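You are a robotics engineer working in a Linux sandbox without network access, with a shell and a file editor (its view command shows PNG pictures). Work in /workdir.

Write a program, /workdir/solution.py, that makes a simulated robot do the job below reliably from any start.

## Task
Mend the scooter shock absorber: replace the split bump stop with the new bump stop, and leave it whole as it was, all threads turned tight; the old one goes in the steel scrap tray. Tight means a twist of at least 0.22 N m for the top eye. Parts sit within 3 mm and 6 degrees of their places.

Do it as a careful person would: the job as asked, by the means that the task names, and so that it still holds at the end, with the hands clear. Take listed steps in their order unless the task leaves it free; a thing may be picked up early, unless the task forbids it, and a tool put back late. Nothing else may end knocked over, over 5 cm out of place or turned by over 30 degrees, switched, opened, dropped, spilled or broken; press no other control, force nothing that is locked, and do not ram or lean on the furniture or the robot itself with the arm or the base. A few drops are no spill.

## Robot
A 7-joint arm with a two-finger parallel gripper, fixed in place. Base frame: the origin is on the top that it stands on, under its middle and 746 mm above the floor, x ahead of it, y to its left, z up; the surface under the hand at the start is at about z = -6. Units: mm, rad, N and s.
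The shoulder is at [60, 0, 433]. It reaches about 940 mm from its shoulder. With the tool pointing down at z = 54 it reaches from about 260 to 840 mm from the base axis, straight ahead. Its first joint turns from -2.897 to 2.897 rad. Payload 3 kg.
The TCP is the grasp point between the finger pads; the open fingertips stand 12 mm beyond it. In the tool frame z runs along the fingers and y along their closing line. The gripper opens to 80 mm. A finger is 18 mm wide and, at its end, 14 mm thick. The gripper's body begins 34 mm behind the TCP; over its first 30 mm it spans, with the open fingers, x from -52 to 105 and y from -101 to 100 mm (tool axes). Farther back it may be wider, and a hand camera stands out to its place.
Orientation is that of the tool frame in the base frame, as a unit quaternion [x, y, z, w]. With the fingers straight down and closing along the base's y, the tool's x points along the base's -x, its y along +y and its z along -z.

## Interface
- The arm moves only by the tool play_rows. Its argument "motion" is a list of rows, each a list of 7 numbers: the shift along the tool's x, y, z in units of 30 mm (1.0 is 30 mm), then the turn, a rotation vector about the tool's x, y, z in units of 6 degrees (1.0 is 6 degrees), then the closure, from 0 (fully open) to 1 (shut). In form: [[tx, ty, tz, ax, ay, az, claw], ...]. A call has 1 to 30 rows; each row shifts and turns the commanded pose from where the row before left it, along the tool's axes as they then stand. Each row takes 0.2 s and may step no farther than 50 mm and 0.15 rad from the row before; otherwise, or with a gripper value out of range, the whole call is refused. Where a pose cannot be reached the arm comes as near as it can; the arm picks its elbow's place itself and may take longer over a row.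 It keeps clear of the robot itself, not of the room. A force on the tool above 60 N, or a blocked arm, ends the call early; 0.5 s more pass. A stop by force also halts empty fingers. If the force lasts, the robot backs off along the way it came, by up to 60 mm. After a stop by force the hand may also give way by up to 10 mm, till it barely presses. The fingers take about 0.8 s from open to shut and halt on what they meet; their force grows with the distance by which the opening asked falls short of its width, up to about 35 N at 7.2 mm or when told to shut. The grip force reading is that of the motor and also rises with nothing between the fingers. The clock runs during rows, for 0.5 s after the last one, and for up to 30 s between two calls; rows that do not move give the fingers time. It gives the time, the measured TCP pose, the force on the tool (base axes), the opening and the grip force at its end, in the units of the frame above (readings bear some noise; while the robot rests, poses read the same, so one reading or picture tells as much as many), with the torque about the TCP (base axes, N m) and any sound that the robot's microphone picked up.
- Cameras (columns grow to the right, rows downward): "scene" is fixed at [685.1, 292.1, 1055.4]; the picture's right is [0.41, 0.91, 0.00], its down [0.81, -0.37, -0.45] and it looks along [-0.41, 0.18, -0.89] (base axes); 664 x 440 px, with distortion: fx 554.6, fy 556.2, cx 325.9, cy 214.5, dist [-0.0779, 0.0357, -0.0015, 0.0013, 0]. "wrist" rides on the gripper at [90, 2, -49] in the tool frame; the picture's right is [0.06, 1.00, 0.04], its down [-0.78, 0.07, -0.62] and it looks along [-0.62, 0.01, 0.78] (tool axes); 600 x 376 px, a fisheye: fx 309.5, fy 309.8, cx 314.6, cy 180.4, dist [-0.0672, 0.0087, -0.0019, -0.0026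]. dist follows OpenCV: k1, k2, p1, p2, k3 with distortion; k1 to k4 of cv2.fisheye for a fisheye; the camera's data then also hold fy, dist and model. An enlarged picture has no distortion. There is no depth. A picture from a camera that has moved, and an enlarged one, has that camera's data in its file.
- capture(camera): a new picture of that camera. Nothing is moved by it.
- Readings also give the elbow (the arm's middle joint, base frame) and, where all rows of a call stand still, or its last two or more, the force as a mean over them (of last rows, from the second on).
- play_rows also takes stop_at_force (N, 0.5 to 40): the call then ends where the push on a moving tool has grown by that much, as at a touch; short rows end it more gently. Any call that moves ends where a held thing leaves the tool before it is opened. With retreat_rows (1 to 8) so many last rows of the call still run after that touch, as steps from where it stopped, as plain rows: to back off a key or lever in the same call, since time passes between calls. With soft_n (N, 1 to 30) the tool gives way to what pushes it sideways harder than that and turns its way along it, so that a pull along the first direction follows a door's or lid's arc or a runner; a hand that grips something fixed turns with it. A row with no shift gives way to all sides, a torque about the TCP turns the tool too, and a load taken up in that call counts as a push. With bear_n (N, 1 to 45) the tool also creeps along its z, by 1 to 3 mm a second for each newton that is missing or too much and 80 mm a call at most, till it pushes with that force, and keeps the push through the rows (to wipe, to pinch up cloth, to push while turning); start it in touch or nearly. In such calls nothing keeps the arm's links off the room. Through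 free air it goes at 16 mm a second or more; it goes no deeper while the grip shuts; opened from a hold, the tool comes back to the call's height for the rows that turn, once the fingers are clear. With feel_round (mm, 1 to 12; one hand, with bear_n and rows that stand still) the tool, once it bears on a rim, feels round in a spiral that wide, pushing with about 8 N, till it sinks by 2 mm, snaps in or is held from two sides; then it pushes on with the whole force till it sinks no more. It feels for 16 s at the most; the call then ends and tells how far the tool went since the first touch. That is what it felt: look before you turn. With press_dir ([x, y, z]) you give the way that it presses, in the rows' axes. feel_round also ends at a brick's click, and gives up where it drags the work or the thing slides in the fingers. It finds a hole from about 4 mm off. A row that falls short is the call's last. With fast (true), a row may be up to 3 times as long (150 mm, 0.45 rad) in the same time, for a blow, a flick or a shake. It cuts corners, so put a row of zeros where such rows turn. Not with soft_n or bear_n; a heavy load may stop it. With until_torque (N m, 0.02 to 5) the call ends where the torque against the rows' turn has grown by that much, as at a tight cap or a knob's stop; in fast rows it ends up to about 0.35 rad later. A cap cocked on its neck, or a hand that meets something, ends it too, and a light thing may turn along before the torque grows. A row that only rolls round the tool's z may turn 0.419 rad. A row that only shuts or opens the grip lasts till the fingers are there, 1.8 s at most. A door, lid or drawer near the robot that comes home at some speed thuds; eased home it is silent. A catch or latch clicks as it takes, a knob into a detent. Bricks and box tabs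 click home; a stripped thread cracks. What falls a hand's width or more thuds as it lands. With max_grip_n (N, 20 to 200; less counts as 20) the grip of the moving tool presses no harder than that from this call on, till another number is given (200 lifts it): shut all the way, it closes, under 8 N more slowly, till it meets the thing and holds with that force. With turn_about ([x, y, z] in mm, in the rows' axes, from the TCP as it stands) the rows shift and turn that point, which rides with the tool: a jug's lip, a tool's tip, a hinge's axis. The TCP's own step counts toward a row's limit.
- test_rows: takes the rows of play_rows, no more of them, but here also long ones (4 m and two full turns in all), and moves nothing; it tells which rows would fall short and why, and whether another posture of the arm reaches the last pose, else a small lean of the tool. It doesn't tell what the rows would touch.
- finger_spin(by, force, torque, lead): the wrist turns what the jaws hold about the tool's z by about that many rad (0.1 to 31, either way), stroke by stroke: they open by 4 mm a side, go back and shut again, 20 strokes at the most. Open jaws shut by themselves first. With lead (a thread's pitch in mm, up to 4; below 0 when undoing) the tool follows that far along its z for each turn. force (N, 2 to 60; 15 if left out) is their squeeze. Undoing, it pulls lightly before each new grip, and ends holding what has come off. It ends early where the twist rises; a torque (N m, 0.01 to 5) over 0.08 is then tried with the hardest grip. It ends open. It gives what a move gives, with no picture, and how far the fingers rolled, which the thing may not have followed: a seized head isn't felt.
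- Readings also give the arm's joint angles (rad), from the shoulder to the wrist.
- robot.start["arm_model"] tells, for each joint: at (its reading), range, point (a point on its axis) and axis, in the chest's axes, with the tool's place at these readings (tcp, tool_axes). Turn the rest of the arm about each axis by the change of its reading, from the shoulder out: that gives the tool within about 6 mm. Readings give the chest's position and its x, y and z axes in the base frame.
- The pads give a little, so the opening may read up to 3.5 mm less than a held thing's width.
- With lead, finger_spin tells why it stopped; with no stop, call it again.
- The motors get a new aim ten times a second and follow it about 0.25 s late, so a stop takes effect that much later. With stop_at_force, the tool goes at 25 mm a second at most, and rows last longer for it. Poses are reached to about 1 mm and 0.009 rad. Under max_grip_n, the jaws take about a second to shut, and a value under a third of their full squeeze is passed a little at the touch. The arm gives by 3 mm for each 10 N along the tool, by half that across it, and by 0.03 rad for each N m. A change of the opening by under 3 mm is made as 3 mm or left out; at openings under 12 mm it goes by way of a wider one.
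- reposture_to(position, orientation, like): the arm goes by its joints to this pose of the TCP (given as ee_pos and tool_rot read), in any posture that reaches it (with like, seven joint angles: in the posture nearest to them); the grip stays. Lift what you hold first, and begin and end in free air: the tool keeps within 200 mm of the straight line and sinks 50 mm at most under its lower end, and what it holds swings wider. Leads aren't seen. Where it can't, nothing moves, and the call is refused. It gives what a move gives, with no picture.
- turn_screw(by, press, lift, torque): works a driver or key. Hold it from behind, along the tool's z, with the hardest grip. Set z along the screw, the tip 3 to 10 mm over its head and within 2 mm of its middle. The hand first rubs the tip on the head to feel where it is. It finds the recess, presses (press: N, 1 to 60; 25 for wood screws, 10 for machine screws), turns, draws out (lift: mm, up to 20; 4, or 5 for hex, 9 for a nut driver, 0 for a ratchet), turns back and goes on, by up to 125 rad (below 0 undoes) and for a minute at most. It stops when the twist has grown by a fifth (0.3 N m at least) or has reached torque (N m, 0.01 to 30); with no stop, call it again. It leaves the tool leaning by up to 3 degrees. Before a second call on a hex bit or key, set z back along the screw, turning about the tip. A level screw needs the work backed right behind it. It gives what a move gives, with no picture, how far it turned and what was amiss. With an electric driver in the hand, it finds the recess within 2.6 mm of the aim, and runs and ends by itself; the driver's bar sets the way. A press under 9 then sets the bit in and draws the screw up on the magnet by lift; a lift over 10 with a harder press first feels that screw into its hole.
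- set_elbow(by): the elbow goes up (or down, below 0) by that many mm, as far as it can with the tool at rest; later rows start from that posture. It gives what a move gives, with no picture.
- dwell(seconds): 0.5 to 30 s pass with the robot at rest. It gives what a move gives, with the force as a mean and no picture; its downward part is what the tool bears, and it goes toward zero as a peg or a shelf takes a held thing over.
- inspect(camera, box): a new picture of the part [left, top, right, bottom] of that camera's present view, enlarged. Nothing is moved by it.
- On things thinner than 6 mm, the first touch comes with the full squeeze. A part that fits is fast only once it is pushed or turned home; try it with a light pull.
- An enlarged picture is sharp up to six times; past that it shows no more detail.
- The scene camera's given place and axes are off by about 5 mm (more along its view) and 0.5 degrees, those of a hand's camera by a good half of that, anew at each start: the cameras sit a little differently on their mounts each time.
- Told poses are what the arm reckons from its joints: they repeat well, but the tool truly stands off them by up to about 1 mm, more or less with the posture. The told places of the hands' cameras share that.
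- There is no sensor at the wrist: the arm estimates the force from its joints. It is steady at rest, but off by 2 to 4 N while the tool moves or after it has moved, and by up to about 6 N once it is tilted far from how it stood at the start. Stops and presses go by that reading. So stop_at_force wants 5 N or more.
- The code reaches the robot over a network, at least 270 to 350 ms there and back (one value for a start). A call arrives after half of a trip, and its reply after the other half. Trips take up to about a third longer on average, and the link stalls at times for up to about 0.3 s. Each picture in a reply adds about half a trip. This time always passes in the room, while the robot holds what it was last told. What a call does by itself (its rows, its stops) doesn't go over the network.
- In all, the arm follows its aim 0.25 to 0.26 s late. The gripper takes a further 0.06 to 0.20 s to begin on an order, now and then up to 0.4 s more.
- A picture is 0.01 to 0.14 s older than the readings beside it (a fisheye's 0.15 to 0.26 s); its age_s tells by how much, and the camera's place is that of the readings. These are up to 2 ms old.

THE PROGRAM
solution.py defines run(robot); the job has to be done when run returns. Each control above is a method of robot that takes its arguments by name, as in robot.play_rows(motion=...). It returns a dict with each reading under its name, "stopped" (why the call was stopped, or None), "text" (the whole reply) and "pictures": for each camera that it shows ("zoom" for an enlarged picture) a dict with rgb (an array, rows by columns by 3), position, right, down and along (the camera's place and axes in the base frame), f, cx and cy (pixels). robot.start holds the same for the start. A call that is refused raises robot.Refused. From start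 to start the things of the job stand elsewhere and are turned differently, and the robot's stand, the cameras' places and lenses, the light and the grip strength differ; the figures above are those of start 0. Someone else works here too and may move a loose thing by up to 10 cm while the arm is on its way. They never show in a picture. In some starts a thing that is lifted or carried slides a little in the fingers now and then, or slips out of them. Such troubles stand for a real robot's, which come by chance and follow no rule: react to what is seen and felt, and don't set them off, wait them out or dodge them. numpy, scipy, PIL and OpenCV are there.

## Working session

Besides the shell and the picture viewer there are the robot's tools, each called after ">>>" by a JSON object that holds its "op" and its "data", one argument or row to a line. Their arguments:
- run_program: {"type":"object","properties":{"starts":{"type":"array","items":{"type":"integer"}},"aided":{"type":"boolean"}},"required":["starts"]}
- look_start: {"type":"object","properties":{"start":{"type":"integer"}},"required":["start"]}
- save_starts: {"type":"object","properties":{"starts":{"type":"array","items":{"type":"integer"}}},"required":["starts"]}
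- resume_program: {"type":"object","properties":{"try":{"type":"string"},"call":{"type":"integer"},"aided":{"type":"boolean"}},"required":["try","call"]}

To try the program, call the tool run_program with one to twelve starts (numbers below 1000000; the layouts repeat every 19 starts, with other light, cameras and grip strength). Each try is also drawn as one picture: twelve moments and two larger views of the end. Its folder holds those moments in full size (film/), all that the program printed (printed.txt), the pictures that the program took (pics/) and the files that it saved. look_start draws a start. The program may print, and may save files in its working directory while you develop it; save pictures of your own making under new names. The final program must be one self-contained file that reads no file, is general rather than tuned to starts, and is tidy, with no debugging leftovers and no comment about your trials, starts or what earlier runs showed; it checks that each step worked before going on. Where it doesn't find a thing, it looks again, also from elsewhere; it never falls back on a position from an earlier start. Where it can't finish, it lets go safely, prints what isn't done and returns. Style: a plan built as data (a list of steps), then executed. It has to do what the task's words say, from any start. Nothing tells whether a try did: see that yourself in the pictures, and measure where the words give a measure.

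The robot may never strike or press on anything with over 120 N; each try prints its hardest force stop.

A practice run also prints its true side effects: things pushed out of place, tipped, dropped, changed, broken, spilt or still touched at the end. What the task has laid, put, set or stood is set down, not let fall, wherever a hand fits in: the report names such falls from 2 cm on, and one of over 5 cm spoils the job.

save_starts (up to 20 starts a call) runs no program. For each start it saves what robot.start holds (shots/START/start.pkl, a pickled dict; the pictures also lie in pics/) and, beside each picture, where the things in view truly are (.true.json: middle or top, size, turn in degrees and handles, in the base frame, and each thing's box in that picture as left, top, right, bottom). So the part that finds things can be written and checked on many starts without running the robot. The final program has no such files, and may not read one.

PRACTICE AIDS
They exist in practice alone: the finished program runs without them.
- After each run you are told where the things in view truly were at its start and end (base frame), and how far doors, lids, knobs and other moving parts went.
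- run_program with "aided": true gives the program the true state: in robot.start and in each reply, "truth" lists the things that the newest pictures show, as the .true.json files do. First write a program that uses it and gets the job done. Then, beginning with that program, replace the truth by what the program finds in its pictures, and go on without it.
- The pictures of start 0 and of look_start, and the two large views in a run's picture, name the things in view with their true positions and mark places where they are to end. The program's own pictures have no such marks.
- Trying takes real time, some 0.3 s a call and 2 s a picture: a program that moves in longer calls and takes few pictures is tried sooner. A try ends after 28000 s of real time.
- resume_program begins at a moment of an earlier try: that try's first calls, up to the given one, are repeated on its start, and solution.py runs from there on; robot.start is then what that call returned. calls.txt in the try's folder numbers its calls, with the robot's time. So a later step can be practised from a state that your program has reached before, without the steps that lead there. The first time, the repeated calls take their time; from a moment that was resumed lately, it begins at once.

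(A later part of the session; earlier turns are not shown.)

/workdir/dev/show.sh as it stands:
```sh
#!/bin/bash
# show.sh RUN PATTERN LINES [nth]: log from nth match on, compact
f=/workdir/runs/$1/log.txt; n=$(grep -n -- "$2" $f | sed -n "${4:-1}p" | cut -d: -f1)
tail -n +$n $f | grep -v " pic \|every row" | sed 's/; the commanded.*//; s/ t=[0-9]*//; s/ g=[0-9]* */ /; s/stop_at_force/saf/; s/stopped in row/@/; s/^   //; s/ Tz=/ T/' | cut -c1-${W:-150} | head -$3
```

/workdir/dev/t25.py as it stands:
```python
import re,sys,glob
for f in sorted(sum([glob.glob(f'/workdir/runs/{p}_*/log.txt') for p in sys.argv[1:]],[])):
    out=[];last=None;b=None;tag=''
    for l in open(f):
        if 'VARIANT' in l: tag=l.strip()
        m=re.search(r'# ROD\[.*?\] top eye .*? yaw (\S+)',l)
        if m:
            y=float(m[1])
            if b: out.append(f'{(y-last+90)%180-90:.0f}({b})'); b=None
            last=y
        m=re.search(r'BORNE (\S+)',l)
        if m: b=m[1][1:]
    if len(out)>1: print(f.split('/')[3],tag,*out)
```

```bash
cd /workdir && grep -n "FAILED\|STEPFAIL\|DROP" runs/016_start21/log.txt | head -20; W=190 dev/show.sh 016_start21 "FAILED in" 14 2; echo; grep -n "FAILED\|STEPFAIL\|DROP" runs/016_start19/log.txt | head -20; cat dev/replay.py
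```

```text
172:   # DROP near strut
178:   # STEPFAIL take off the coil spring (dev near)
419:   # FAILED in put_on_rod the hand was held up on its way: out of reach
420:   # STEPFAIL fit the coil spring the hand was held up on its way: out of reach
487:   # FAILED in choose the hand has no room or no reach there
520:   # FAILED in choose the hand has no room or no reach there
521:   # STEPFAIL fit the coil spring the hand has no room or no reach there
549:   # FAILED in choose the hand has no room or no reach there
550:   # STEPFAIL fit the coil spring the hand has no room or no reach there
578:   # FAILED in choose the hand has no room or no reach there
579:   # STEPFAIL fit the coil spring the hand has no room or no reach there
607:   # FAILED in choose the hand has no room or no reach there
608:   # STEPFAIL fit the coil spring the hand has no room or no reach there
636:   # FAILED in choose the hand has no room or no reach there
637:   # STEPFAIL fit the coil spring the hand has no room or no reach there
# FAILED in choose the hand has no room or no reach there
367 [30] saf=6 p=[229.6,324.3,157.0] y=74.3 tl=6.7 F=[2.4,0.2,0.3] T-0.08 w=42.2 
368 [30] saf=6 p=[230.4,324.5,35.7] y=74.4 tl=7.0 F=[-0.1,1.5,0.8] T-0.04 w=42.2 
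369 [12] saf=6 p=[230.5,323.5,33.9] y=74.3 tl=7.0 F=[0.0,0.7,0.0] T-0.06 w=42.2 @ 2: touch
# > let_go
370 [1] p=[230.5,323.7,34.1] y=74.3 tl=7.0 F=[0.0,0.7,1.0] T-0.07 w=58.2 
371 [6] p=[230.9,324.1,82.6] y=74.3 tl=7.0 F=[0.8,-0.1,1.3] T-0.22 w=58.2 
372 [1] p=[230.9,324.1,82.5] y=74.3 tl=7.0 F=[0.8,-0.1,1.5] T-0.23 w=58.2 
373 [11] p=[230.5,323.7,270.0] y=74.6 tl=7.0 F=[1.6,1.8,0.3] T0.0 w=58.2 
# STEP fit the coil spring call 373 free_run 23.839370943367015
# > take coil spring
374 test_rows [26] would fall short: row 1, 2, 3, 4, 5, 6, 7, 8, 9, 10, 11, 12, 18, 19, 22, 24, 25, 26 (row 1: joint 5, 6 at its end (1 is at the shoulder); short by 0.0 mm and 0.122 rad; an
375 test_rows [26] would fall short: row 1, 2, 3, 4, 5, 6, 7, 8, 9, 10, 11, 12, 18, 19, 22, 24, 25, 26 (row 1: joint 5, 6 at its end (1 is at the shoulder); short by 0.0 mm and 0.122 rad; an
376 test_rows [25] would fall short: row 1, 2, 3, 4, 5, 6, 7, 8, 9, 10, 11, 12, 18, 19 (row 1: joint 5, 6 at its end (1 is at the shoulder); short by 0.0 mm and 0.122 rad; another posture of

116:   # DROP eye back
118:   # STEPFAIL unscrew the top eye (dev back)
184:   # DROP at row 22 of 32
186:   # FAILED in park (dev drop)
187:   # STEPFAIL take off the top plate (dev drop)
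316:   # DROP at row 10 of 27
318:   # STEPFAIL put the split bump stop in the scrap tray (dev drop)
519:   # FAILED in put_on_rod the coil spring does not go onto the rod
520:   # STEPFAIL fit the coil spring the coil spring does not go onto the rod
632:   # FAILED in put_on_rod the part slipped out of the fingers
633:   # STEPFAIL screw the top eye on tight the part slipped out of the fingers
675:   # FAILED in park the hand was held up on its way: out of reach
676:   # STEPFAIL screw the top eye on tight the hand was held up on its way: out of reach
from data import *
g=lib(*ALL); globals().update({k:v for k,v in g.items() if k[0]!='_' and k!='run'})
np.set_printoptions(precision=1,suppress=True,linewidth=200)
THINGS={t.name:t for t in (*STACK,NEW_STOP,TRAY)}; TN={'scrap tray':'steel scrap tray'}
class Rb: pass
_c={}
def mech(run,n,resurvey=True):
    rb=Rb(); rb.start=pickle.load(open(f'/workdir/runs/{run}/start.pk','rb')); m=Mechanic(rb)
    fs=sorted(glob.glob(f'/workdir/runs/{run}/state*.pk'),key=lambda f:int(re.findall(r'\d+',f)[-1])); fs=[f for f in fs if int(re.findall(r'\d+',f)[-1])<=n] or fs[:1]
    st=pickle.load(open(fs[-1],'rb'))
    if resurvey and run not in _c:
        rs=[rec(run,k) for k in pics(run)[3:9]]
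        base,eye,mount=measure_absorber([r['pic'] for r in rs],Body(BASE_SOLIDS,*st['base']))
        z=[float(re.search(r'p=\[.*?,.*?,(.*?)\]',l)[1]) for l in open(f'/workdir/runs/{run}/log.txt') if 'touch' in l and 'p=' in l][0]
        e=UP*(z-FINGERTIP-eye.place(UP*EYE.height)[2]); mount[:3]+=e@View(rs[0]['pic']).axes; _c[run]=(base.moved(e),mount)
    base,m.mount=_c[run] if resurvey else (Body(BASE_SOLIDS,*st['base']),st['mount'])
    B=m.bench=Bench.__new__(Bench); B.base,B.level,B.scale=base,base.pos[2],base.scale; B.tip=base.place(UP*ROD_TIP)
    B.strut=Body(STRUT_SOLIDS,base.pos,base.rot,base.scale); B.rod=Body(ROD_SOLIDS,base.pos,base.rot,base.scale)
    B.things={THINGS[k]:Body(THINGS[k].solids,*v) for k,v in st['things'].items()}; B.cells=level_grid(base.pos,560.); sh=B.cells.shape[:2]
    B.free,B.table=(np.unpackbits(st[k])[:sh[0]*sh[1]].reshape(sh)>0 for k in('free','table')); B.leaflet=Body(LEAFLET_SOLIDS,*st['leaflet'])
    r=rec(run,n); m.arm.reading=dict(ee_pos=r['pos'],tool_rot=r['quat'],width=r['width']); m.arm.aim_pos,m.arm.aim_rot=m.arm.pos,m.arm.rot; m.enlarge=lambda *a:r['pic']
    return m,r
def ask(run,a):
    m,r=mech(run,a['n']); th=THINGS[a['thing']]; exp=None
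    if a['tag']=='TABLE': b=m.find_on_table(th,a['extra'])
    elif a['tag']=='ROD': b=m.find_on_rod(th,bool(a['extra']))
    else:
        m.part,m.held=th,Body(th.solids,*a['extra'],m.bench.scale); exp=m.held.moved(m.arm.pos,m.arm.rot)
        h0=m.held; m.find_in_hand(); b=None if m.held is h0 else m.held.moved(m.arm.pos,m.arm.rot)
    t=r['T'].get(TN.get(th.name,th.name)); o=dict(run=run,n=a['n'],tag=a['tag'],thing=th.name,b=b,t=t,m=m,r=r,exp=exp,err=None,dt=None)
    if b is not None and t:
        o['err']=(b.place(UP*th.height/2)-t['centre'])@hand_rot(hand_yaw(m.arm.rot)); tl=np.degrees(np.arccos(np.clip(b.axis[2],-1,1)))
        o['dt']=min(abs(tl-t['tilt']),abs(180-tl-t['tilt']) if th.reversible else 999)
    return o
def draw(o):
    v=View(o['r']['pic'],o['m'].mount); im=o['r']['pic']['rgb'].copy(); scr=[o['m'].fingers()]
    if o['exp'] is not None: im=overlay(g,im,v,[o['exp']],scr,(0,0,255)); im=overlay(g,im,v,scr,(),(255,0,255))
    if o['b'] is not None: im=overlay(g,im,v,[o['b']],scr)
    cv2.putText(im,f"{o['run']} {o['n']} {o['thing']}",(5,22),0,.75,(255,0,0),2); return im
```

```bash
cd /workdir && sed -n 395,432p runs/016_start21/log.txt | grep -v " pic " | cut -c1-260; echo; sed -n 490,520p runs/016_start19/log.txt | grep -v " pic " | cut -c1-220; echo;  sed -n 615,680p runs/016_start19/log.txt | grep -v " pic " | cut -c1-220
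```

```text
288 [7] t=554 p=[174.6,370.2,202.4] y=-107.2 tl=0.3 F=[1.2,0.7,0.5] Tz=-0.09 w=46.4 g=0 
   # ROD[0.6,-0.6,0.1] dust sleeve err [-0.2,-0.1,-0.3] yaw 40.1 tilt 0.1 (0.94, 1.0) true [176,371,94] yaw 40 tilt 0
   # STEP fit the coil spring call 289 free_run 23.839370943367015
   # > take coil spring
290 test_rows [12] every row is in reach
   # CHOSE [230.0,323.5,14.0] twist 0.21 lean -0.4 open 49 room 4 
291 [14] t=559 p=[235.8,345.1,120.6] y=-105.5 tl=22.5 F=[3.2,1.6,2.5] Tz=0.06 w=49.3 g=0 
   # TABLE coil spring err [-0.5,0.1,0.1] yaw 74.4 tilt 90.0 (0.93, 0.85) true [236,346,14] yaw -15 tilt 90
293 test_rows [5] would fall short: row 1, 2, 3, 4, 5 (row 1: joint 6 at its end (1 is at the shoulder); short by 22.0 mm and 0.0 rad; another posture of the arm reaches the last pose)
294 test_rows [26] every row is in reach
   # CHOSE [229.3,323.7,14.1] twist 3.35 lean 0.5 open 49 room 3 
295 [30] t=568 p=[229.5,326.1,200.4] y=50.9 tl=0.3 F=[2.2,0.9,1.9] Tz=-0.27 w=49.3 g=0 
296 [18] t=572 p=[228.4,321.6,58.7] y=74.3 tl=28.5 F=[2.6,0.6,1.3] Tz=0.04 w=49.3 g=0 
297 [8] stop_at_force=10 t=575 p=[228.5,321.7,28.5] y=74.3 tl=28.5 F=[1.9,-0.3,0.8] Tz=0.2 w=49.3 g=0 
298 [3] stop_at_force=10 t=576 p=[229.6,323.9,23.2] y=74.4 tl=28.5 F=[1.8,-0.5,1.4] Tz=0.04 w=49.3 g=0 
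299 [3] stop_at_force=10 t=578 p=[229.4,323.5,18.0] y=74.3 tl=28.5 F=[2.5,-0.1,1.4] Tz=0.12 w=49.3 g=0 
300 [2] stop_at_force=10 t=579 p=[229.5,323.7,14.0] y=74.4 tl=28.5 F=[1.9,0.2,1.2] Tz=0.17 w=49.3 g=0 
301 [1] max_grip_n=30.0 t=580 p=[229.6,323.6,14.0] y=74.3 tl=28.5 F=[1.9,0.3,1.2] Tz=0.18 w=42.2 g=26 
   # > lift
302 [4] stop_at_force=25 t=582 p=[229.8,323.4,29.0] y=74.3 tl=28.5 F=[1.7,0.0,-0.7] Tz=-0.04 w=42.2 g=26 
   # > put_on_rod
303 [30] t=587 p=[229.3,324.9,262.8] y=74.2 tl=6.0 F=[1.1,0.1,0.0] Tz=-0.22 w=42.2 g=26 out of reach,approached as far as the arm can: row 19 (row 19: joint 5,6 at its end (1 is at the shoulder); short by 0.0 mm and 0.105 rad)
   # FAILED in put_on_rod the hand was held up on its way: out of reach
   # STEPFAIL fit the coil spring the hand was held up on its way: out of reach
   # > recover
   # > lift
304 [4] stop_at_force=25 t=588 p=[229.4,325.5,268.6] y=74.8 tl=6.5 F=[1.8,0.6,0.0] Tz=-0.14 w=42.2 g=26 out of reach,approached as far as the arm can: row 2 (row 2: joint 5,6 at its end (1 is at the shoulder); short by 4.0 mm and 0.017 rad)
305 [3] stop_at_force=25 t=590 p=[228.4,324.1,271.8] y=74.3 tl=6.9 F=[1.9,0.2,0.4] Tz=-0.06 w=42.2 g=26 out of reach,approached as far as the arm can: row 2 (row 2: joint 5,6 at its end (1 is at the shoulder); short by 6.0 mm and 0.0 rad)
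306 [3] stop_at_force=25 t=591 p=[229.2,324.7,275.7] y=74.2 tl=7.3 F=[1.8,-0.5,1.1] Tz=-0.19 w=42.2 g=25 
   # > park
307 test_rows [30] would fall short: row 1, 2, 3, 4, 5, 6, 7, 8, 9, 10, 11, 12, 13, 14, 15, 16, 17, 18, 19, 20, 21, 22, 23, 24, 25, 26, 27, 28, 29, 30 (row 1: joint 5, 6 at its end (1 is at the shoulder); short by 2.0 mm and 0.122 rad; another posture of the a
308 test_rows [28] would fall short: row 1, 2, 3, 4, 5, 6, 7, 8, 9, 10, 11, 12, 13, 14, 15, 16, 17, 18, 19, 20, 21, 22, 23, 24, 25, 26 (row 1: joint 5, 6 at its end (1 is at the shoulder); short by 2.0 mm and 0.122 rad; another posture of the arm reaches the l
309 test_rows [27] would fall short: row 1, 2, 3, 4, 5, 6, 7, 8, 9, 10, 11, 12, 13, 14, 15, 16, 17, 18, 19, 20, 21, 22, 23, 24 (row 1: joint 5, 6 at its end (1 is at the shoulder); short by 2.0 mm and 0.122 rad; another posture of the arm reaches the last pose
310 test_rows [26] would fall short: row 1, 2, 3, 4, 5, 6, 7, 8, 9, 10, 11, 12, 13, 14, 15, 16, 17, 18, 19, 20, 21, 22, 23, 24, 25, 26 (row 1: joint 5, 6 at its end (1 is at the shoulder); short by 2.0 mm and 0.122 rad; another posture of the arm reaches the l
311 test_rows [27] would fall short: row 1, 2, 3, 4, 5, 6, 7, 8, 9, 10, 11, 12, 13, 14, 15, 16, 17, 18, 19, 20, 21, 22, 23, 24, 25, 26, 27 (row 1: joint 5, 6 at its end (1 is at the shoulder); short by 2.0 mm and 0.122 rad; another posture of the arm reaches t
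312 test_rows [29] would fall short: row 1 (row 1: joint 5, 6 at its end (1 is at the shoulder); short by 2.0 mm and 0.122 rad; another posture of the arm reaches the last pose)

352 [6] stop_at_force=8 t=702 p=[218.2,372.4,151.3] y=-100.1 tl=0.7 F=[-2.7,-0.7,2.6] Tz=0.01 w=43.7 g=30 stopped in row 3: touch
353 [3] bear_n=8 feel_round=3 press_dir=[-0.0010874432290667183,-0.011258235783278964,0.9999360327512316] t=720 p=[217.9,368.3,151.1] y=-101.3 tl=0.1 F=[-0.7,-1.1,8.1] Tz=0.02 w=43.7 g=29 the tool went since the first to
354 [12] t=723 p=[218.3,372.0,266.7] y=-99.0 tl=0.3 F=[-0.3,-2.0,-0.9] Tz=0.01 w=43.7 g=30 
   # HAND[0.0,0.0,0.0]0.0 coil spring err [-0.6,-1.0,11.3] yaw 45.6 tilt 0.1 None true [219,373,221] yaw 65 tilt 0
356 [3] t=725 p=[218.4,371.7,264.2] y=-99.0 tl=0.3 F=[0.5,-0.3,2.1] Tz=-0.05 w=43.7 g=30 
357 [3] stop_at_force=10 t=726 p=[218.5,372.0,257.5] y=-99.0 tl=0.3 F=[-0.4,-2.0,0.7] Tz=-0.02 w=43.7 g=29 
358 [2] stop_at_force=10 t=728 p=[218.5,371.3,254.3] y=-98.0 tl=0.3 F=[-0.8,0.0,-0.1] Tz=0.0 w=43.7 g=29 
359 [2] stop_at_force=10 t=729 p=[217.9,371.7,249.5] y=-98.0 tl=0.3 F=[0.9,-1.1,0.6] Tz=-0.06 w=43.7 g=30 
360 [30] stop_at_force=8 t=736 p=[218.0,371.2,162.9] y=-98.0 tl=0.3 F=[-2.6,-0.9,0.4] Tz=-0.01 w=43.7 g=30 
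361 [9] stop_at_force=8 t=738 p=[218.0,372.4,151.3] y=-98.0 tl=0.2 F=[-1.1,-0.6,1.1] Tz=-0.04 w=43.7 g=30 stopped in row 6: touch
362 [3] bear_n=8 feel_round=3 press_dir=[0.0007000384529951358,-0.0034115800417980242,0.9999939355155025] t=745 p=[215.1,367.8,151.9] y=-98.4 tl=0.7 F=[-0.5,-0.1,1.0] Tz=-0.02 w=43.7 g=29 the tool went since the first to
363 [6] stop_at_force=8 t=746 p=[215.2,368.6,151.6] y=-98.4 tl=0.8 F=[1.2,-1.8,1.8] Tz=-0.02 w=43.7 g=29 stopped in row 3: touch
364 [3] bear_n=8 feel_round=3 press_dir=[0.003653856158928736,0.011077627434736843,0.9999319654384425] t=764 p=[217.3,372.0,151.3] y=-98.0 tl=0.4 F=[-2.0,-1.2,6.8] Tz=0.02 w=43.7 g=29 the tool went since the first touch:
365 [6] stop_at_force=8 t=765 p=[217.1,371.1,151.3] y=-98.8 tl=0.3 F=[-1.7,0.6,3.0] Tz=0.06 w=43.7 g=29 stopped in row 3: touch
366 [3] bear_n=8 feel_round=3 press_dir=[-0.007151325404298792,-0.0009156575440785143,0.9999740097203647] t=774 p=[221.4,370.2,151.4] y=-99.2 tl=0.8 F=[-2.1,-0.4,4.2] Tz=-0.05 w=43.7 g=30 the tool went since the first to
367 [12] t=778 p=[218.0,372.0,268.1] y=-98.3 tl=0.2 F=[0.2,0.6,0.2] Tz=-0.1 w=43.7 g=30 
   # HAND[-15.0,0.6,7.9]26.8 coil spring err [-1.0,-3.6,-0.5] yaw 43.2 tilt 26.8 (0.57, 0.69) true [218,373,222] yaw 67 tilt 0
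369 [20] t=783 p=[222.4,395.2,272.5] y=-98.2 tl=27.0 F=[-0.2,-1.8,0.5] Tz=-0.04 w=43.7 g=30 
370 [3] stop_at_force=10 t=784 p=[222.6,395.1,264.9] y=-98.2 tl=27.0 F=[-1.1,-0.1,0.2] Tz=0.03 w=43.7 g=30 
371 [2] stop_at_force=10 t=786 p=[222.0,395.0,260.6] y=-98.2 tl=27.0 F=[-0.2,-1.8,1.0] Tz=-0.03 w=43.7 g=29 
372 [3] stop_at_force=10 t=787 p=[222.1,394.7,255.5] y=-98.2 tl=27.0 F=[-0.8,0.7,0.6] Tz=0.03 w=43.7 g=30 
373 [30] stop_at_force=8 t=789 p=[222.2,394.4,253.5] y=-98.2 tl=27.0 F=[-0.9,-1.4,-0.4] Tz=-0.1 w=43.7 g=30 stopped in row 4: touch
374 [3] bear_n=8 feel_round=3 press_dir=[-0.45379980115191815,-0.0013722460418200604,0.8911026076806654] t=794 p=[222.5,397.7,218.2] y=-97.9 tl=26.0 F=[0.9,0.1,1.5] Tz=-0.06 w=43.7 g=29 the tool went since the first touc
375 [26] stop_at_force=8 t=796 p=[222.9,398.4,212.0] y=-97.9 tl=26.0 F=[-1.6,-1.0,0.2] Tz=0.06 w=43.7 g=29 stopped in row 4: touch
376 [3] bear_n=8 feel_round=3 press_dir=[-0.4382173767225801,-0.0018060498665986536,0.898867214288217] t=808 p=[222.1,394.4,202.7] y=-99.2 tl=26.2 F=[-2.0,-1.3,1.2] Tz=-0.11 w=43.7 g=29 the tool went since the first touc
377 [21] stop_at_force=8 t=810 p=[222.1,394.3,202.7] y=-99.2 tl=26.3 F=[-1.5,-0.3,-0.3] Tz=-0.12 w=43.7 g=30 stopped in row 3: touch
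378 [3] bear_n=8 feel_round=3 press_dir=[-0.44212971988367067,-0.0001779531983088778,0.8969511018602109] t=820 p=[221.4,385.8,180.6] y=-100.1 tl=25.6 F=[-0.2,-0.8,-1.5] Tz=-0.09 w=43.7 g=29 the tool went since the first 
   # FAILED in put_on_rod the coil spring does not go onto the rod
   # STEPFAIL fit the coil spring the coil spring does not go onto the rod

442 test_rows [11] every row is in reach
   # CHOSE [343.3,297.5,26.2] twist -0.03 lean 0.0 open 46 room 14 
443 [13] t=959 p=[343.5,299.8,86.0] y=-135.0 tl=0.3 F=[-0.2,-0.8,3.5] Tz=-0.04 w=45.5 g=0 
   # TABLE top eye err [-0.8,-0.3,-0.3] yaw 44.4 tilt 0.0 (0.9, 0.98) true [344,298,18] yaw -135 tilt 0
445 test_rows [3] every row is in reach
   # CHOSE [343.2,297.7,26.2] twist -0.04 lean 0.0 open 46 room 13 
446 [6] t=962 p=[343.0,299.5,65.2] y=-135.4 tl=0.3 F=[-1.1,-0.6,1.7] Tz=-0.01 w=45.5 g=0 
447 [7] stop_at_force=10 t=964 p=[343.6,299.4,40.3] y=-135.4 tl=0.3 F=[0.1,0.3,0.3] Tz=0.06 w=45.5 g=0 
448 [3] stop_at_force=10 t=966 p=[343.0,297.9,35.1] y=-135.4 tl=0.4 F=[-1.8,0.7,2.7] Tz=0.09 w=45.5 g=0 
449 [2] stop_at_force=10 t=967 p=[343.2,297.5,30.6] y=-136.0 tl=0.2 F=[0.5,1.5,2.6] Tz=0.02 w=45.5 g=0 
450 [2] stop_at_force=10 t=968 p=[343.2,297.7,25.9] y=-135.8 tl=0.1 F=[-0.8,-1.8,1.4] Tz=0.06 w=45.5 g=0 
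451 [1] max_grip_n=200.0 t=970 p=[343.3,297.7,26.0] y=-135.8 tl=0.1 F=[-0.8,-2.0,1.7] Tz=0.06 w=20.7 g=52 
   # > lift
452 [4] stop_at_force=25 t=971 p=[342.5,297.7,40.9] y=-135.8 tl=0.1 F=[-0.4,-0.3,1.2] Tz=-0.02 w=20.7 g=52 
   # > put_on_rod
453 [28] t=975 p=[343.1,297.0,245.1] y=-135.8 tl=0.2 F=[0.3,-1.8,1.2] Tz=-0.11 w=0.0 g=40 heard: thud,thud | stopped in row 15: the held thing left the tool; the commanded pose is now the measured one
   # FAILED in put_on_rod the part slipped out of the fingers
   # STEPFAIL screw the top eye on tight the part slipped out of the fingers
   # > recover
454 [1] t=977 p=[343.2,297.1,245.0] y=-135.8 tl=0.2 F=[0.3,-1.8,1.2] Tz=-0.11 w=45.4 g=0 
455 [3] t=978 p=[343.1,297.3,270.2] y=-135.8 tl=0.2 F=[-3.0,-0.5,1.2] Tz=-0.01 w=45.4 g=0 
   # STEP screw the top eye on tight call 455 free_run 27.81101392615134
456 [10] t=981 p=[217.8,371.8,236.0] y=-113.0 tl=0.2 F=[-1.4,-0.7,1.7] Tz=0.03 w=45.4 g=0 
   # ROD top eye NONE true [215,246,8] yaw 136 tilt 86
   # > take_stock top eye
458 [14] t=985 p=[276.1,509.9,400.0] y=-113.3 tl=28.8 F=[-1.8,0.3,-0.4] Tz=0.0 w=45.4 g=0 
   # TABLE scrap tray err [-0.2,-2.0,-0.9] yaw 30.7 tilt 0.0 (0.93, 1.0) true [381,664,6] yaw 31 tilt 0
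   # TABLE split bump stop err [0.2,0.3,-3.1] yaw 67.6 tilt 90.0 (0.72, 0.74) true [392,646,10] yaw 157 tilt 90
   # TABLE top eye err [-0.5,-0.2,0.1] yaw 136.5 tilt 85.9 (0.81, 0.88) true [215,246,8] yaw 136 tilt 86
   # > take top eye
463 test_rows [30] would fall short: row 26, 27, 28, 29, 30 (row 26: joint 4 at its end (1 is at the shoulder); short by 28.0 mm and 0.0 rad; another posture of the arm reaches the last pose)
464 test_rows [26] every row is in reach
   # CHOSE [215.1,243.6,10.5] twist -1.5 lean 0.5 open 50 room 11 ASKEW
465 [30] t=997 p=[215.6,244.9,98.1] y=151.9 tl=28.6 F=[-2.5,0.1,3.0] Tz=0.14 w=50.2 g=0 
466 [3] t=998 p=[215.4,244.0,69.5] y=151.8 tl=28.5 F=[-1.1,-2.2,-0.6] Tz=0.07 w=50.2 g=0 
   # TABLE top eye err [-0.6,0.7,-0.2] yaw 135.5 tilt 85.9 (0.87, 0.96) true [215,246,8] yaw 136 tilt 86
468 test_rows [29] would fall short: row 26, 27, 28, 29 (row 26: the arm would meet the robot's body; short by 7.0 mm and 0.0 rad; another posture of the arm reaches the last pose)
469 test_rows [4] every row is in reach
   # CHOSE [215.0,244.5,10.6] twist -1.52 lean 0.7 open 50 room 16 ASKEW
470 [7] t=1003 p=[214.1,244.6,47.7] y=150.7 tl=39.8 F=[-1.9,1.6,2.0] Tz=0.24 w=50.2 g=0 
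471 [6] stop_at_force=10 t=1005 p=[214.6,244.1,24.4] y=150.7 tl=39.8 F=[-1.7,-2.8,1.3] Tz=0.05 w=50.2 g=0 
472 [2] stop_at_force=10 t=1006 p=[215.1,245.2,19.7] y=150.2 tl=40.6 F=[-1.9,-2.1,1.1] Tz=-0.05 w=50.2 g=0 
473 [3] stop_at_force=10 t=1007 p=[214.4,244.6,14.3] y=150.7 tl=39.9 F=[-2.0,0.4,0.3] Tz=0.02 w=50.2 g=0 
474 [2] stop_at_force=10 t=1009 p=[214.9,244.6,10.6] y=150.7 tl=39.9 F=[-1.8,-1.5,1.1] Tz=0.03 w=50.2 g=0 
475 [1] max_grip_n=200.0 t=1010 p=[214.8,244.5,10.8] y=150.7 tl=39.9 F=[-2.1,0.6,1.9] Tz=0.15 w=20.7 g=53 
   # > lift
476 [4] stop_at_force=25 t=1012 p=[214.8,244.5,25.1] y=150.7 tl=39.9 F=[-3.0,0.1,-0.6] Tz=-0.11 w=20.7 g=52 
   # > park False
477 test_rows [26] would fall short: row 26 (row 26: joint 1, 2 at its end (1 is at the shoulder); short by 7.0 mm and 0.0 rad; another posture of the arm reaches the last pose)
478 test_rows [26] every row is in reach
   # CHOSE [403.3,418.1,15.5] twist -0.1 lean 0.7 open 41 room 50 ASKEW
479 [30] t=1020 p=[335.5,365.4,221.7] y=-160.0 tl=0.1 F=[-1.2,-0.7,-0.1] Tz=-0.11 w=20.7 g=52 
480 [27] t=1022 p=[404.1,417.7,222.1] y=-134.8 tl=18.0 F=[-1.4,-0.1,-0.1] Tz=0.02 w=20.7 g=52 out of reach,approached as far as the arm can: row 10 (row 10: joint 1 at its end (1 is at the shoulder); short by 1.0 mm and 
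   # FAILED in park the hand was held up on its way: out of reach
   # STEPFAIL screw the top eye on tight the hand was held up on its way: out of reach
   # > recover
   # > lift
481 [4] stop_at_force=25 t=1024 p=[403.5,417.8,237.3] y=-134.9 tl=18.0 F=[-2.8,0.7,0.4] Tz=0.05 w=20.7 g=52 
   # > park
```

```bash
cd /workdir && python3 dev/t25.py 014 016; W=170 dev/show.sh 016_start22 "STEP screw the top eye" 400 | grep -n "ROD\|BORNE\|saf=6\|saf=8\|let_go\|until_torque.*@" | cut -c1-200
```

```text
014_start0  -58(.51) -56(.54)
014_start10  -43(.52) -41(.56)
014_start11  -36(.7) -33(.55) -34(.55)
014_start13  -72(.51) -66(.52) -68(.57)
014_start15  -26(.65) -28(.56)
014_start18  27(.77) 32(.61) 30(.69)
014_start3  -9(.56) -10(.58)
014_start6  60(.56) 62(.57)
014_start8  -60(.57) -57(.51)
016_start19  -66(.61) -66(.53)
016_start22  -13(.55) -21(.59) -15(.58) -30(.54)
016_start23  54(.51) 51(.52)
016_start25  59(.66) 64(.55) 68(.6)
016_start30  -31(.69) -26(.51) -32(.65) -26(.53)
016_start33  24(.55) 6(.76) 21(.53) 19(.68)
016_start35  25(.61) 26(.57)
016_start36  -85(.65) -85(.64)
24:420 [9] saf=8 p=[175.1,407.9,186.5] y=-105.7 tl=0.3 F=[0.8,0.2,0.9] T0.03 w=20.2 @ 7: touch
25:# > let_go
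29:# ROD[-0.3,-0.2,5.2] top eye err [0.1,-0.0,0.2] yaw 74.3 tilt 0.2 (0.96, 0.99) true [175,408,178] yaw 74 tilt 0
84:477 [30] until_torque=0.45 p=[175.5,408.3,179.8] y=-117.1 tl=0.1 F=[1.0,0.6,0.3] T-0.29 w=20.2 @ 22: the torque grew by the amount asked
88:# BORNE 0.55 yaw -118.0
89:# > let_go
93:# ROD[-0.1,-0.0,-0.1] top eye err [0.3,0.2,-0.1] yaw 61.2 tilt 0.2 (0.95, 0.89) true [175,408,173] yaw 62 tilt 0
153:542 [6] saf=6 p=[175.2,408.1,186.5] y=62.4 tl=0.2 F=[0.9,1.7,0.0] T0.08 w=20.2 @ 4: touch
154:# > let_go
158:# ROD[0.6,-0.1,5.2] top eye err [0.9,0.2,0.2] yaw 60.8 tilt 0.4 (0.95, 0.89) true [175,408,178] yaw -118 tilt 0
208:594 [30] until_torque=0.5 p=[174.8,407.7,179.7] y=-138.7 tl=0.2 F=[1.3,0.9,3.1] T-0.2 w=20.2 @ 30: the torque grew by the amount asked
212:# BORNE 0.59 yaw -140.2
213:# > let_go
217:# ROD[-0.1,-0.5,0.1] top eye err [0.3,-0.1,0.1] yaw -140.6 tilt 0.3 (0.98, 0.88) true [175,408,173] yaw -140 tilt 0
279:661 [6] saf=6 p=[175.2,408.0,187.4] y=-109.4 tl=0.2 F=[0.8,0.6,0.9] T0.0 w=20.2 @ 5: touch
280:# > let_go
287:# ROD[0.1,0.1,5.1] top eye err [0.5,0.3,0.1] yaw 70.8 tilt 0.1 (1.0, 0.99) true [175,408,178] yaw -109 tilt 0
343:722 [30] until_torque=0.53 p=[175.1,407.4,180.0] y=-118.5 tl=0.1 F=[-1.4,0.7,1.1] T-0.09 w=20.2 @ 23: the torque grew by the amount asked
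348:727 [11] until_torque=0.1 p=[175.1,407.9,179.4] y=-123.3 tl=0.2 F=[0.5,0.0,1.6] T-0.62 w=20.2 @ 3: the torque grew by the amount asked
351:# BORNE 0.58 yaw -123.3
352:# > let_go
356:# ROD[-0.1,-0.1,0.1] top eye err [0.3,0.2,0.1] yaw 56.2 tilt 0.3 (0.94, 0.86) true [175,408,173] yaw -123 tilt 0
```

```bash
cd /workdir && for r in 016_start22 016_start33 016_start30; do echo $r; grep -n "SURVEY err" runs/$r/log.txt | cut -c1-120; W=170 dev/show.sh $r "STEP screw the top eye" 900 | awk '/saf=6|saf=8/{c=1} /ROD/{print} /BORNE/{print} /screw_home/{k=3} c>0{print;c--} k>0{print;k--} /max_grip/&&!s{print; s=1} /let_go/{s=0}' | grep -v "screw_home" | cut -c1-110; done
```

```text
016_start22
24:   # SURVEY err xy [0.4,0.2] level -0.1 plate -0.6 yaw 48.0 leaflet [1.0,169.0,-4.0] 1.0
410 [1] max_grip_n=200.0 p=[219.4,547.6,21.9] y=-89.8 tl=0.3 F=[2.5,0.8,0.7] T0.0 w=20.2 
420 [9] saf=8 p=[175.1,407.9,186.5] y=-105.7 tl=0.3 F=[0.8,0.2,0.9] T0.03 w=20.2 @ 7: touch
# ROD[-0.3,-0.2,5.2] top eye err [0.1,-0.0,0.2] yaw 74.3 tilt 0.2 (0.96, 0.99) true [175,408,178] yaw 74 tilt 
432 [1] max_grip_n=200.0 p=[175.2,408.2,185.9] y=-105.6 tl=0.0 F=[2.8,1.8,1.7] T-0.1 w=20.2 
433 [2] p=[175.2,408.2,185.9] y=-105.6 tl=0.0 F=[3.1,1.6,1.7] T-0.1 w=20.2 
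434 [2] p=[175.3,408.1,185.7] y=-150.8 tl=0.0 F=[0.9,-0.2,3.4] T-0.08 w=20.2 
# BORNE 0.55 yaw -118.0
# ROD[-0.1,-0.0,-0.1] top eye err [0.3,0.2,-0.1] yaw 61.2 tilt 0.2 (0.95, 0.89) true [175,408,173] yaw 62 tilt
492 [1] max_grip_n=200.0 p=[175.1,408.0,180.6] y=61.8 tl=0.2 F=[1.5,1.1,3.3] T0.08 w=20.2 
542 [6] saf=6 p=[175.2,408.1,186.5] y=62.4 tl=0.2 F=[0.9,1.7,0.0] T0.08 w=20.2 @ 4: touch
# ROD[0.6,-0.1,5.2] top eye err [0.9,0.2,0.2] yaw 60.8 tilt 0.4 (0.95, 0.89) true [175,408,178] yaw -118 tilt 
554 [1] max_grip_n=200.0 p=[176.0,408.1,185.9] y=60.5 tl=0.3 F=[1.1,1.4,0.6] T-0.06 w=20.2 
555 [2] p=[176.0,408.2,185.9] y=60.5 tl=0.3 F=[0.9,1.0,3.4] T-0.07 w=20.2 
556 [10] p=[175.0,408.0,185.2] y=-150.2 tl=0.1 F=[-2.2,-0.4,5.5] T-0.03 w=20.2 
# BORNE 0.59 yaw -140.2
# ROD[-0.1,-0.5,0.1] top eye err [0.3,-0.1,0.1] yaw -140.6 tilt 0.3 (0.98, 0.88) true [175,408,173] yaw -140 t
609 [1] max_grip_n=200.0 p=[174.6,407.8,182.7] y=39.7 tl=0.1 F=[0.9,1.1,1.3] T-0.24 w=20.2 
661 [6] saf=6 p=[175.2,408.0,187.4] y=-109.4 tl=0.2 F=[0.8,0.6,0.9] T0.0 w=20.2 @ 5: touch
# ROD[0.1,0.1,5.1] top eye err [0.5,0.3,0.1] yaw 70.8 tilt 0.1 (1.0, 0.99) true [175,408,178] yaw -109 tilt 0
676 [1] max_grip_n=200.0 p=[175.3,407.9,186.3] y=-109.0 tl=0.3 F=[-0.5,1.4,2.1] T-0.1 w=20.2 
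677 [2] p=[175.3,407.9,186.3] y=-109.0 tl=0.3 F=[-1.6,0.6,4.6] T-0.1 w=20.2 
678 [2] p=[175.3,407.9,186.1] y=-150.6 tl=0.2 F=[-4.4,-1.6,4.2] T-0.06 w=20.2 
# BORNE 0.58 yaw -123.3
# ROD[-0.1,-0.1,0.1] top eye err [0.3,0.2,0.1] yaw 56.2 tilt 0.3 (0.94, 0.86) true [175,408,173] yaw -123 tilt
741 [1] max_grip_n=200.0 p=[175.4,408.3,181.1] y=56.5 tl=0.3 F=[1.6,0.8,1.7] T0.23 w=20.2 
791 [6] saf=6 p=[175.0,407.7,187.1] y=-115.8 tl=0.4 F=[-0.5,1.0,0.8] T0.1 w=20.2 @ 3: touch
# ROD[-0.1,0.1,5.3] top eye err [0.3,-0.6,0.3] yaw 63.5 tilt 0.1 (0.94, 0.94) true [175,409,178] yaw -116 tilt
806 [1] max_grip_n=200.0 p=[175.6,408.2,187.0] y=63.8 tl=0.4 F=[0.4,1.1,1.4] T0.12 w=20.2 
807 [2] p=[175.5,408.3,187.0] y=63.8 tl=0.3 F=[0.1,0.7,3.8] T0.12 w=20.2 
808 [10] p=[175.6,408.2,186.0] y=-151.1 tl=0.1 F=[-0.1,0.3,5.0] T-0.01 w=20.2 
# BORNE 0.54 yaw -146.2
# ROD[-0.0,-0.3,0.3] top eye err [0.4,0.1,0.3] yaw -146.3 tilt 0.4 (0.98, 0.87) true [175,408,173] yaw -146 ti
016_start33
24:   # SURVEY err xy [0.1,0.7] level -0.5 plate -0.8 yaw 49.0 leaflet [-13.0,164.0,-1.0] -1.0
390 [1] max_grip_n=200.0 p=[315.7,373.6,24.4] y=-119.7 tl=0.1 F=[-1.1,-1.1,0.0] T0.01 w=21.4 
400 [9] saf=8 p=[240.4,497.3,199.2] y=-94.9 tl=0.1 F=[-1.7,0.0,1.1] T0.26 w=21.4 @ 6: touch
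# ROD[-0.3,-0.0,6.6] top eye err [-0.0,0.7,0.3] yaw 86.6 tilt 0.3 (0.94, 0.9) true [240,497,191] yaw 85 tilt 0
412 [1] max_grip_n=200.0 p=[240.3,497.9,200.0] y=-93.6 tl=0.4 F=[-0.2,0.5,-0.5] T0.0 w=21.4 
413 [2] p=[240.3,497.9,200.0] y=-93.6 tl=0.3 F=[-1.0,-0.7,2.3] T-0.02 w=21.4 
414 [3] p=[240.6,497.5,200.0] y=-154.8 tl=0.5 F=[1.9,-0.3,1.5] T0.05 w=21.4 
# BORNE 0.55 yaw -69.6
# ROD[-0.0,-0.4,0.5] top eye err [0.2,0.4,0.2] yaw 110.5 tilt 0.3 (0.94, 0.88) true [240,497,185] yaw -70 tilt
476 [1] max_grip_n=200.0 p=[240.5,496.7,194.3] y=-69.9 tl=0.4 F=[-4.6,0.8,-0.1] T-0.3 w=21.4 
529 [6] saf=6 p=[240.9,497.3,200.7] y=24.6 tl=0.3 F=[-1.4,0.4,-0.9] T0.09 w=21.4 @ 4: touch
# ROD[-0.1,-0.2,6.4] top eye err [0.1,-0.3,0.1] yaw -156.9 tilt 0.3 (0.98, 0.87) true [240,498,191] yaw -157 t
541 [1] max_grip_n=200.0 p=[240.2,497.7,199.7] y=-156.9 tl=0.2 F=[-1.1,0.1,0.8] T-0.01 w=21.4 
542 [2] p=[240.3,497.7,199.7] y=-156.9 tl=0.2 F=[-1.2,-0.6,3.5] T-0.01 w=21.4 
543 [1] p=[240.0,497.7,199.0] y=-156.9 tl=0.2 F=[-1.1,0.8,0.8] T0.05 w=49.4 
# BORNE 0.76 yaw -150.7
# ROD[0.1,-0.4,0.5] top eye err [0.2,0.5,0.2] yaw -150.7 tilt 0.3 (0.97, 0.89) true [240,497,185] yaw 30 tilt 
611 [1] max_grip_n=200.0 p=[240.5,497.7,194.5] y=29.3 tl=0.3 F=[-0.7,0.5,1.6] T0.11 w=21.4 
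663 [6] saf=6 p=[239.8,497.1,200.3] y=43.1 tl=0.3 F=[-1.0,-1.1,-0.2] T-0.06 w=21.4 @ 4: touch
# ROD[0.2,-0.2,6.5] top eye err [0.4,0.6,0.2] yaw -137.0 tilt 0.1 (0.92, 0.89) true [240,497,191] yaw -137 til
675 [1] max_grip_n=200.0 p=[240.4,497.7,199.3] y=43.0 tl=0.3 F=[-1.3,0.6,-0.8] T0.09 w=21.4 
676 [2] p=[240.4,497.7,199.3] y=43.0 tl=0.3 F=[-1.2,0.6,-0.9] T0.09 w=21.4 
677 [9] p=[239.9,497.4,198.6] y=-154.3 tl=0.2 F=[-1.6,0.1,2.3] T0.06 w=21.4 
# BORNE 0.53 yaw -116.7
# ROD[0.0,-0.1,0.5] top eye err [0.2,0.5,0.2] yaw 63.8 tilt 0.3 (0.98, 0.98) true [240,497,185] yaw 64 tilt 0
736 [1] max_grip_n=200.0 p=[240.2,497.3,193.7] y=63.8 tl=0.1 F=[-3.2,1.7,-0.6] T0.05 w=21.4 
793 [6] saf=6 p=[240.2,497.3,200.6] y=27.7 tl=0.1 F=[-2.6,1.3,-0.1] T0.1 w=21.4 @ 4: touch
# ROD[0.1,-0.2,6.4] top eye err [0.3,0.7,0.1] yaw -152.5 tilt 0.4 (1.0, 0.88) true [240,497,191] yaw 28 tilt 0
805 [1] max_grip_n=200.0 p=[240.5,497.6,199.3] y=27.7 tl=0.2 F=[-0.7,-2.0,-0.2] T0.09 w=21.4 
806 [2] p=[240.5,497.6,199.4] y=27.7 tl=0.2 F=[-0.5,-2.2,-0.2] T0.09 w=21.4 
807 [8] p=[240.1,497.3,198.9] y=-154.7 tl=0.1 F=[-2.7,-2.3,2.9] T0.09 w=21.4 
# BORNE 0.68 yaw -131.7
# ROD[0.5,-0.5,0.5] top eye err [0.6,0.3,0.2] yaw -133.6 tilt 0.2 (0.94, 0.88) true [240,497,185] yaw -131 til
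016_start30
24:   # SURVEY err xy [0.8,0.8] level 1.8 plate 0.4 yaw 42.0 leaflet [-6.0,172.0,-10.0] -2.0
381 [1] max_grip_n=200.0 p=[454.5,387.0,22.5] y=-135.5 tl=0.1 F=[0.9,-0.1,-0.5] T0.09 w=18.9 
391 [8] saf=8 p=[309.0,399.4,181.9] y=-91.9 tl=0.5 F=[-0.1,-0.5,-1.3] T-0.12 w=18.9 @ 5: touch
393 [4] saf=8 p=[308.4,398.9,176.9] y=-92.3 tl=0.9 F=[0.9,0.3,-0.1] T0.19 w=18.9 @ 3: touch
# ROD[-0.2,-0.1,5.7] top eye err [0.7,0.7,0.7] yaw 88.1 tilt 0.1 (0.99, 0.89) true [308,398,169] yaw -92 tilt 
405 [1] max_grip_n=200.0 p=[308.4,398.4,177.5] y=-91.5 tl=0.3 F=[0.5,0.6,-0.4] T0.19 w=18.9 
406 [2] p=[308.4,398.4,177.5] y=-91.5 tl=0.4 F=[0.3,0.1,2.0] T0.18 w=18.9 
407 [4] p=[308.1,398.7,177.3] y=-167.3 tl=0.2 F=[-0.9,-0.6,3.3] T0.11 w=18.9 
# BORNE 0.69 yaw -121.8
# ROD[-0.2,-0.2,0.1] top eye err [0.7,0.6,1.1] yaw 57.0 tilt 0.3 (0.99, 0.98) true [308,398,163] yaw 58 tilt 0
472 [1] max_grip_n=200.0 p=[308.6,398.8,171.4] y=57.5 tl=0.3 F=[1.9,-0.2,-0.5] T0.62 w=19.0 
527 [6] saf=6 p=[308.7,399.1,177.6] y=-106.1 tl=0.1 F=[-0.2,-1.0,-0.3] T0.19 w=18.9 @ 4: touch
# ROD[-0.2,-0.1,5.3] top eye err [0.7,0.7,0.3] yaw 74.0 tilt 0.1 (0.96, 0.93) true [308,398,169] yaw -106 tilt
540 [1] max_grip_n=200.0 p=[308.6,399.0,176.5] y=74.0 tl=0.2 F=[2.7,-0.4,0.1] T0.21 w=18.9 
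541 [2] p=[308.7,399.0,176.5] y=74.0 tl=0.2 F=[1.5,-0.8,2.7] T0.2 w=18.9 
542 [11] p=[307.8,398.6,175.5] y=-166.7 tl=0.1 F=[0.6,-0.4,4.1] T0.18 w=18.9 
# BORNE 0.51 yaw -130.9
# ROD[-0.1,-0.2,0.2] top eye err [0.7,0.6,1.2] yaw 48.5 tilt 0.3 (0.94, 0.93) true [308,398,163] yaw 49 tilt 0
606 [1] max_grip_n=200.0 p=[308.8,398.8,171.7] y=48.8 tl=0.3 F=[-0.5,-0.7,-0.3] T0.03 w=18.9 
661 [6] saf=6 p=[308.7,399.1,178.0] y=-111.9 tl=0.0 F=[0.3,0.5,0.0] T0.14 w=18.9 @ 4: touch
# ROD[-0.0,-0.0,5.5] top eye err [0.8,0.8,0.5] yaw 67.5 tilt 0.1 (0.98, 0.98) true [308,398,169] yaw -112 tilt
674 [1] max_grip_n=200.0 p=[308.8,398.8,177.0] y=67.2 tl=0.2 F=[1.2,-1.7,-0.8] T0.09 w=18.9 
675 [2] p=[308.8,398.8,177.0] y=67.2 tl=0.2 F=[0.2,-2.3,1.9] T0.08 w=18.9 
676 [11] p=[308.4,398.7,176.2] y=-167.1 tl=0.0 F=[-2.5,-2.5,3.0] T0.13 w=18.9 
# BORNE 0.65 yaw -143.2
# ROD[-0.1,-0.5,0.1] top eye err [0.7,0.4,1.1] yaw -144.0 tilt 0.3 (0.99, 0.86) true [308,398,163] yaw 37 tilt
738 [1] max_grip_n=200.0 p=[308.5,398.6,171.9] y=36.4 tl=0.0 F=[-1.9,-0.9,0.9] T0.27 w=18.9 
795 [6] saf=6 p=[308.6,398.7,178.5] y=-106.3 tl=0.2 F=[-1.5,-0.8,0.7] T0.2 w=18.9 @ 4: touch
# ROD[-0.2,-0.2,5.3] top eye err [0.7,0.6,0.3] yaw 73.9 tilt 0.1 (0.95, 0.92) true [308,398,169] yaw -106 tilt
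808 [1] max_grip_n=200.0 p=[308.8,398.6,176.8] y=74.0 tl=0.2 F=[-2.3,-0.1,1.7] T0.11 w=18.9 
809 [2] p=[308.8,398.6,176.8] y=73.9 tl=0.0 F=[-1.6,-1.0,3.9] T0.11 w=18.9 
810 [11] p=[308.5,398.9,176.1] y=-166.9 tl=0.2 F=[-4.6,-0.4,2.5] T0.04 w=18.9 
# BORNE 0.53 yaw -131.5
# ROD[0.1,-0.2,0.3] top eye err [0.9,0.6,1.3] yaw 47.8 tilt 0.3 (0.93, 0.92) true [308,398,163] yaw 48 tilt 0
```

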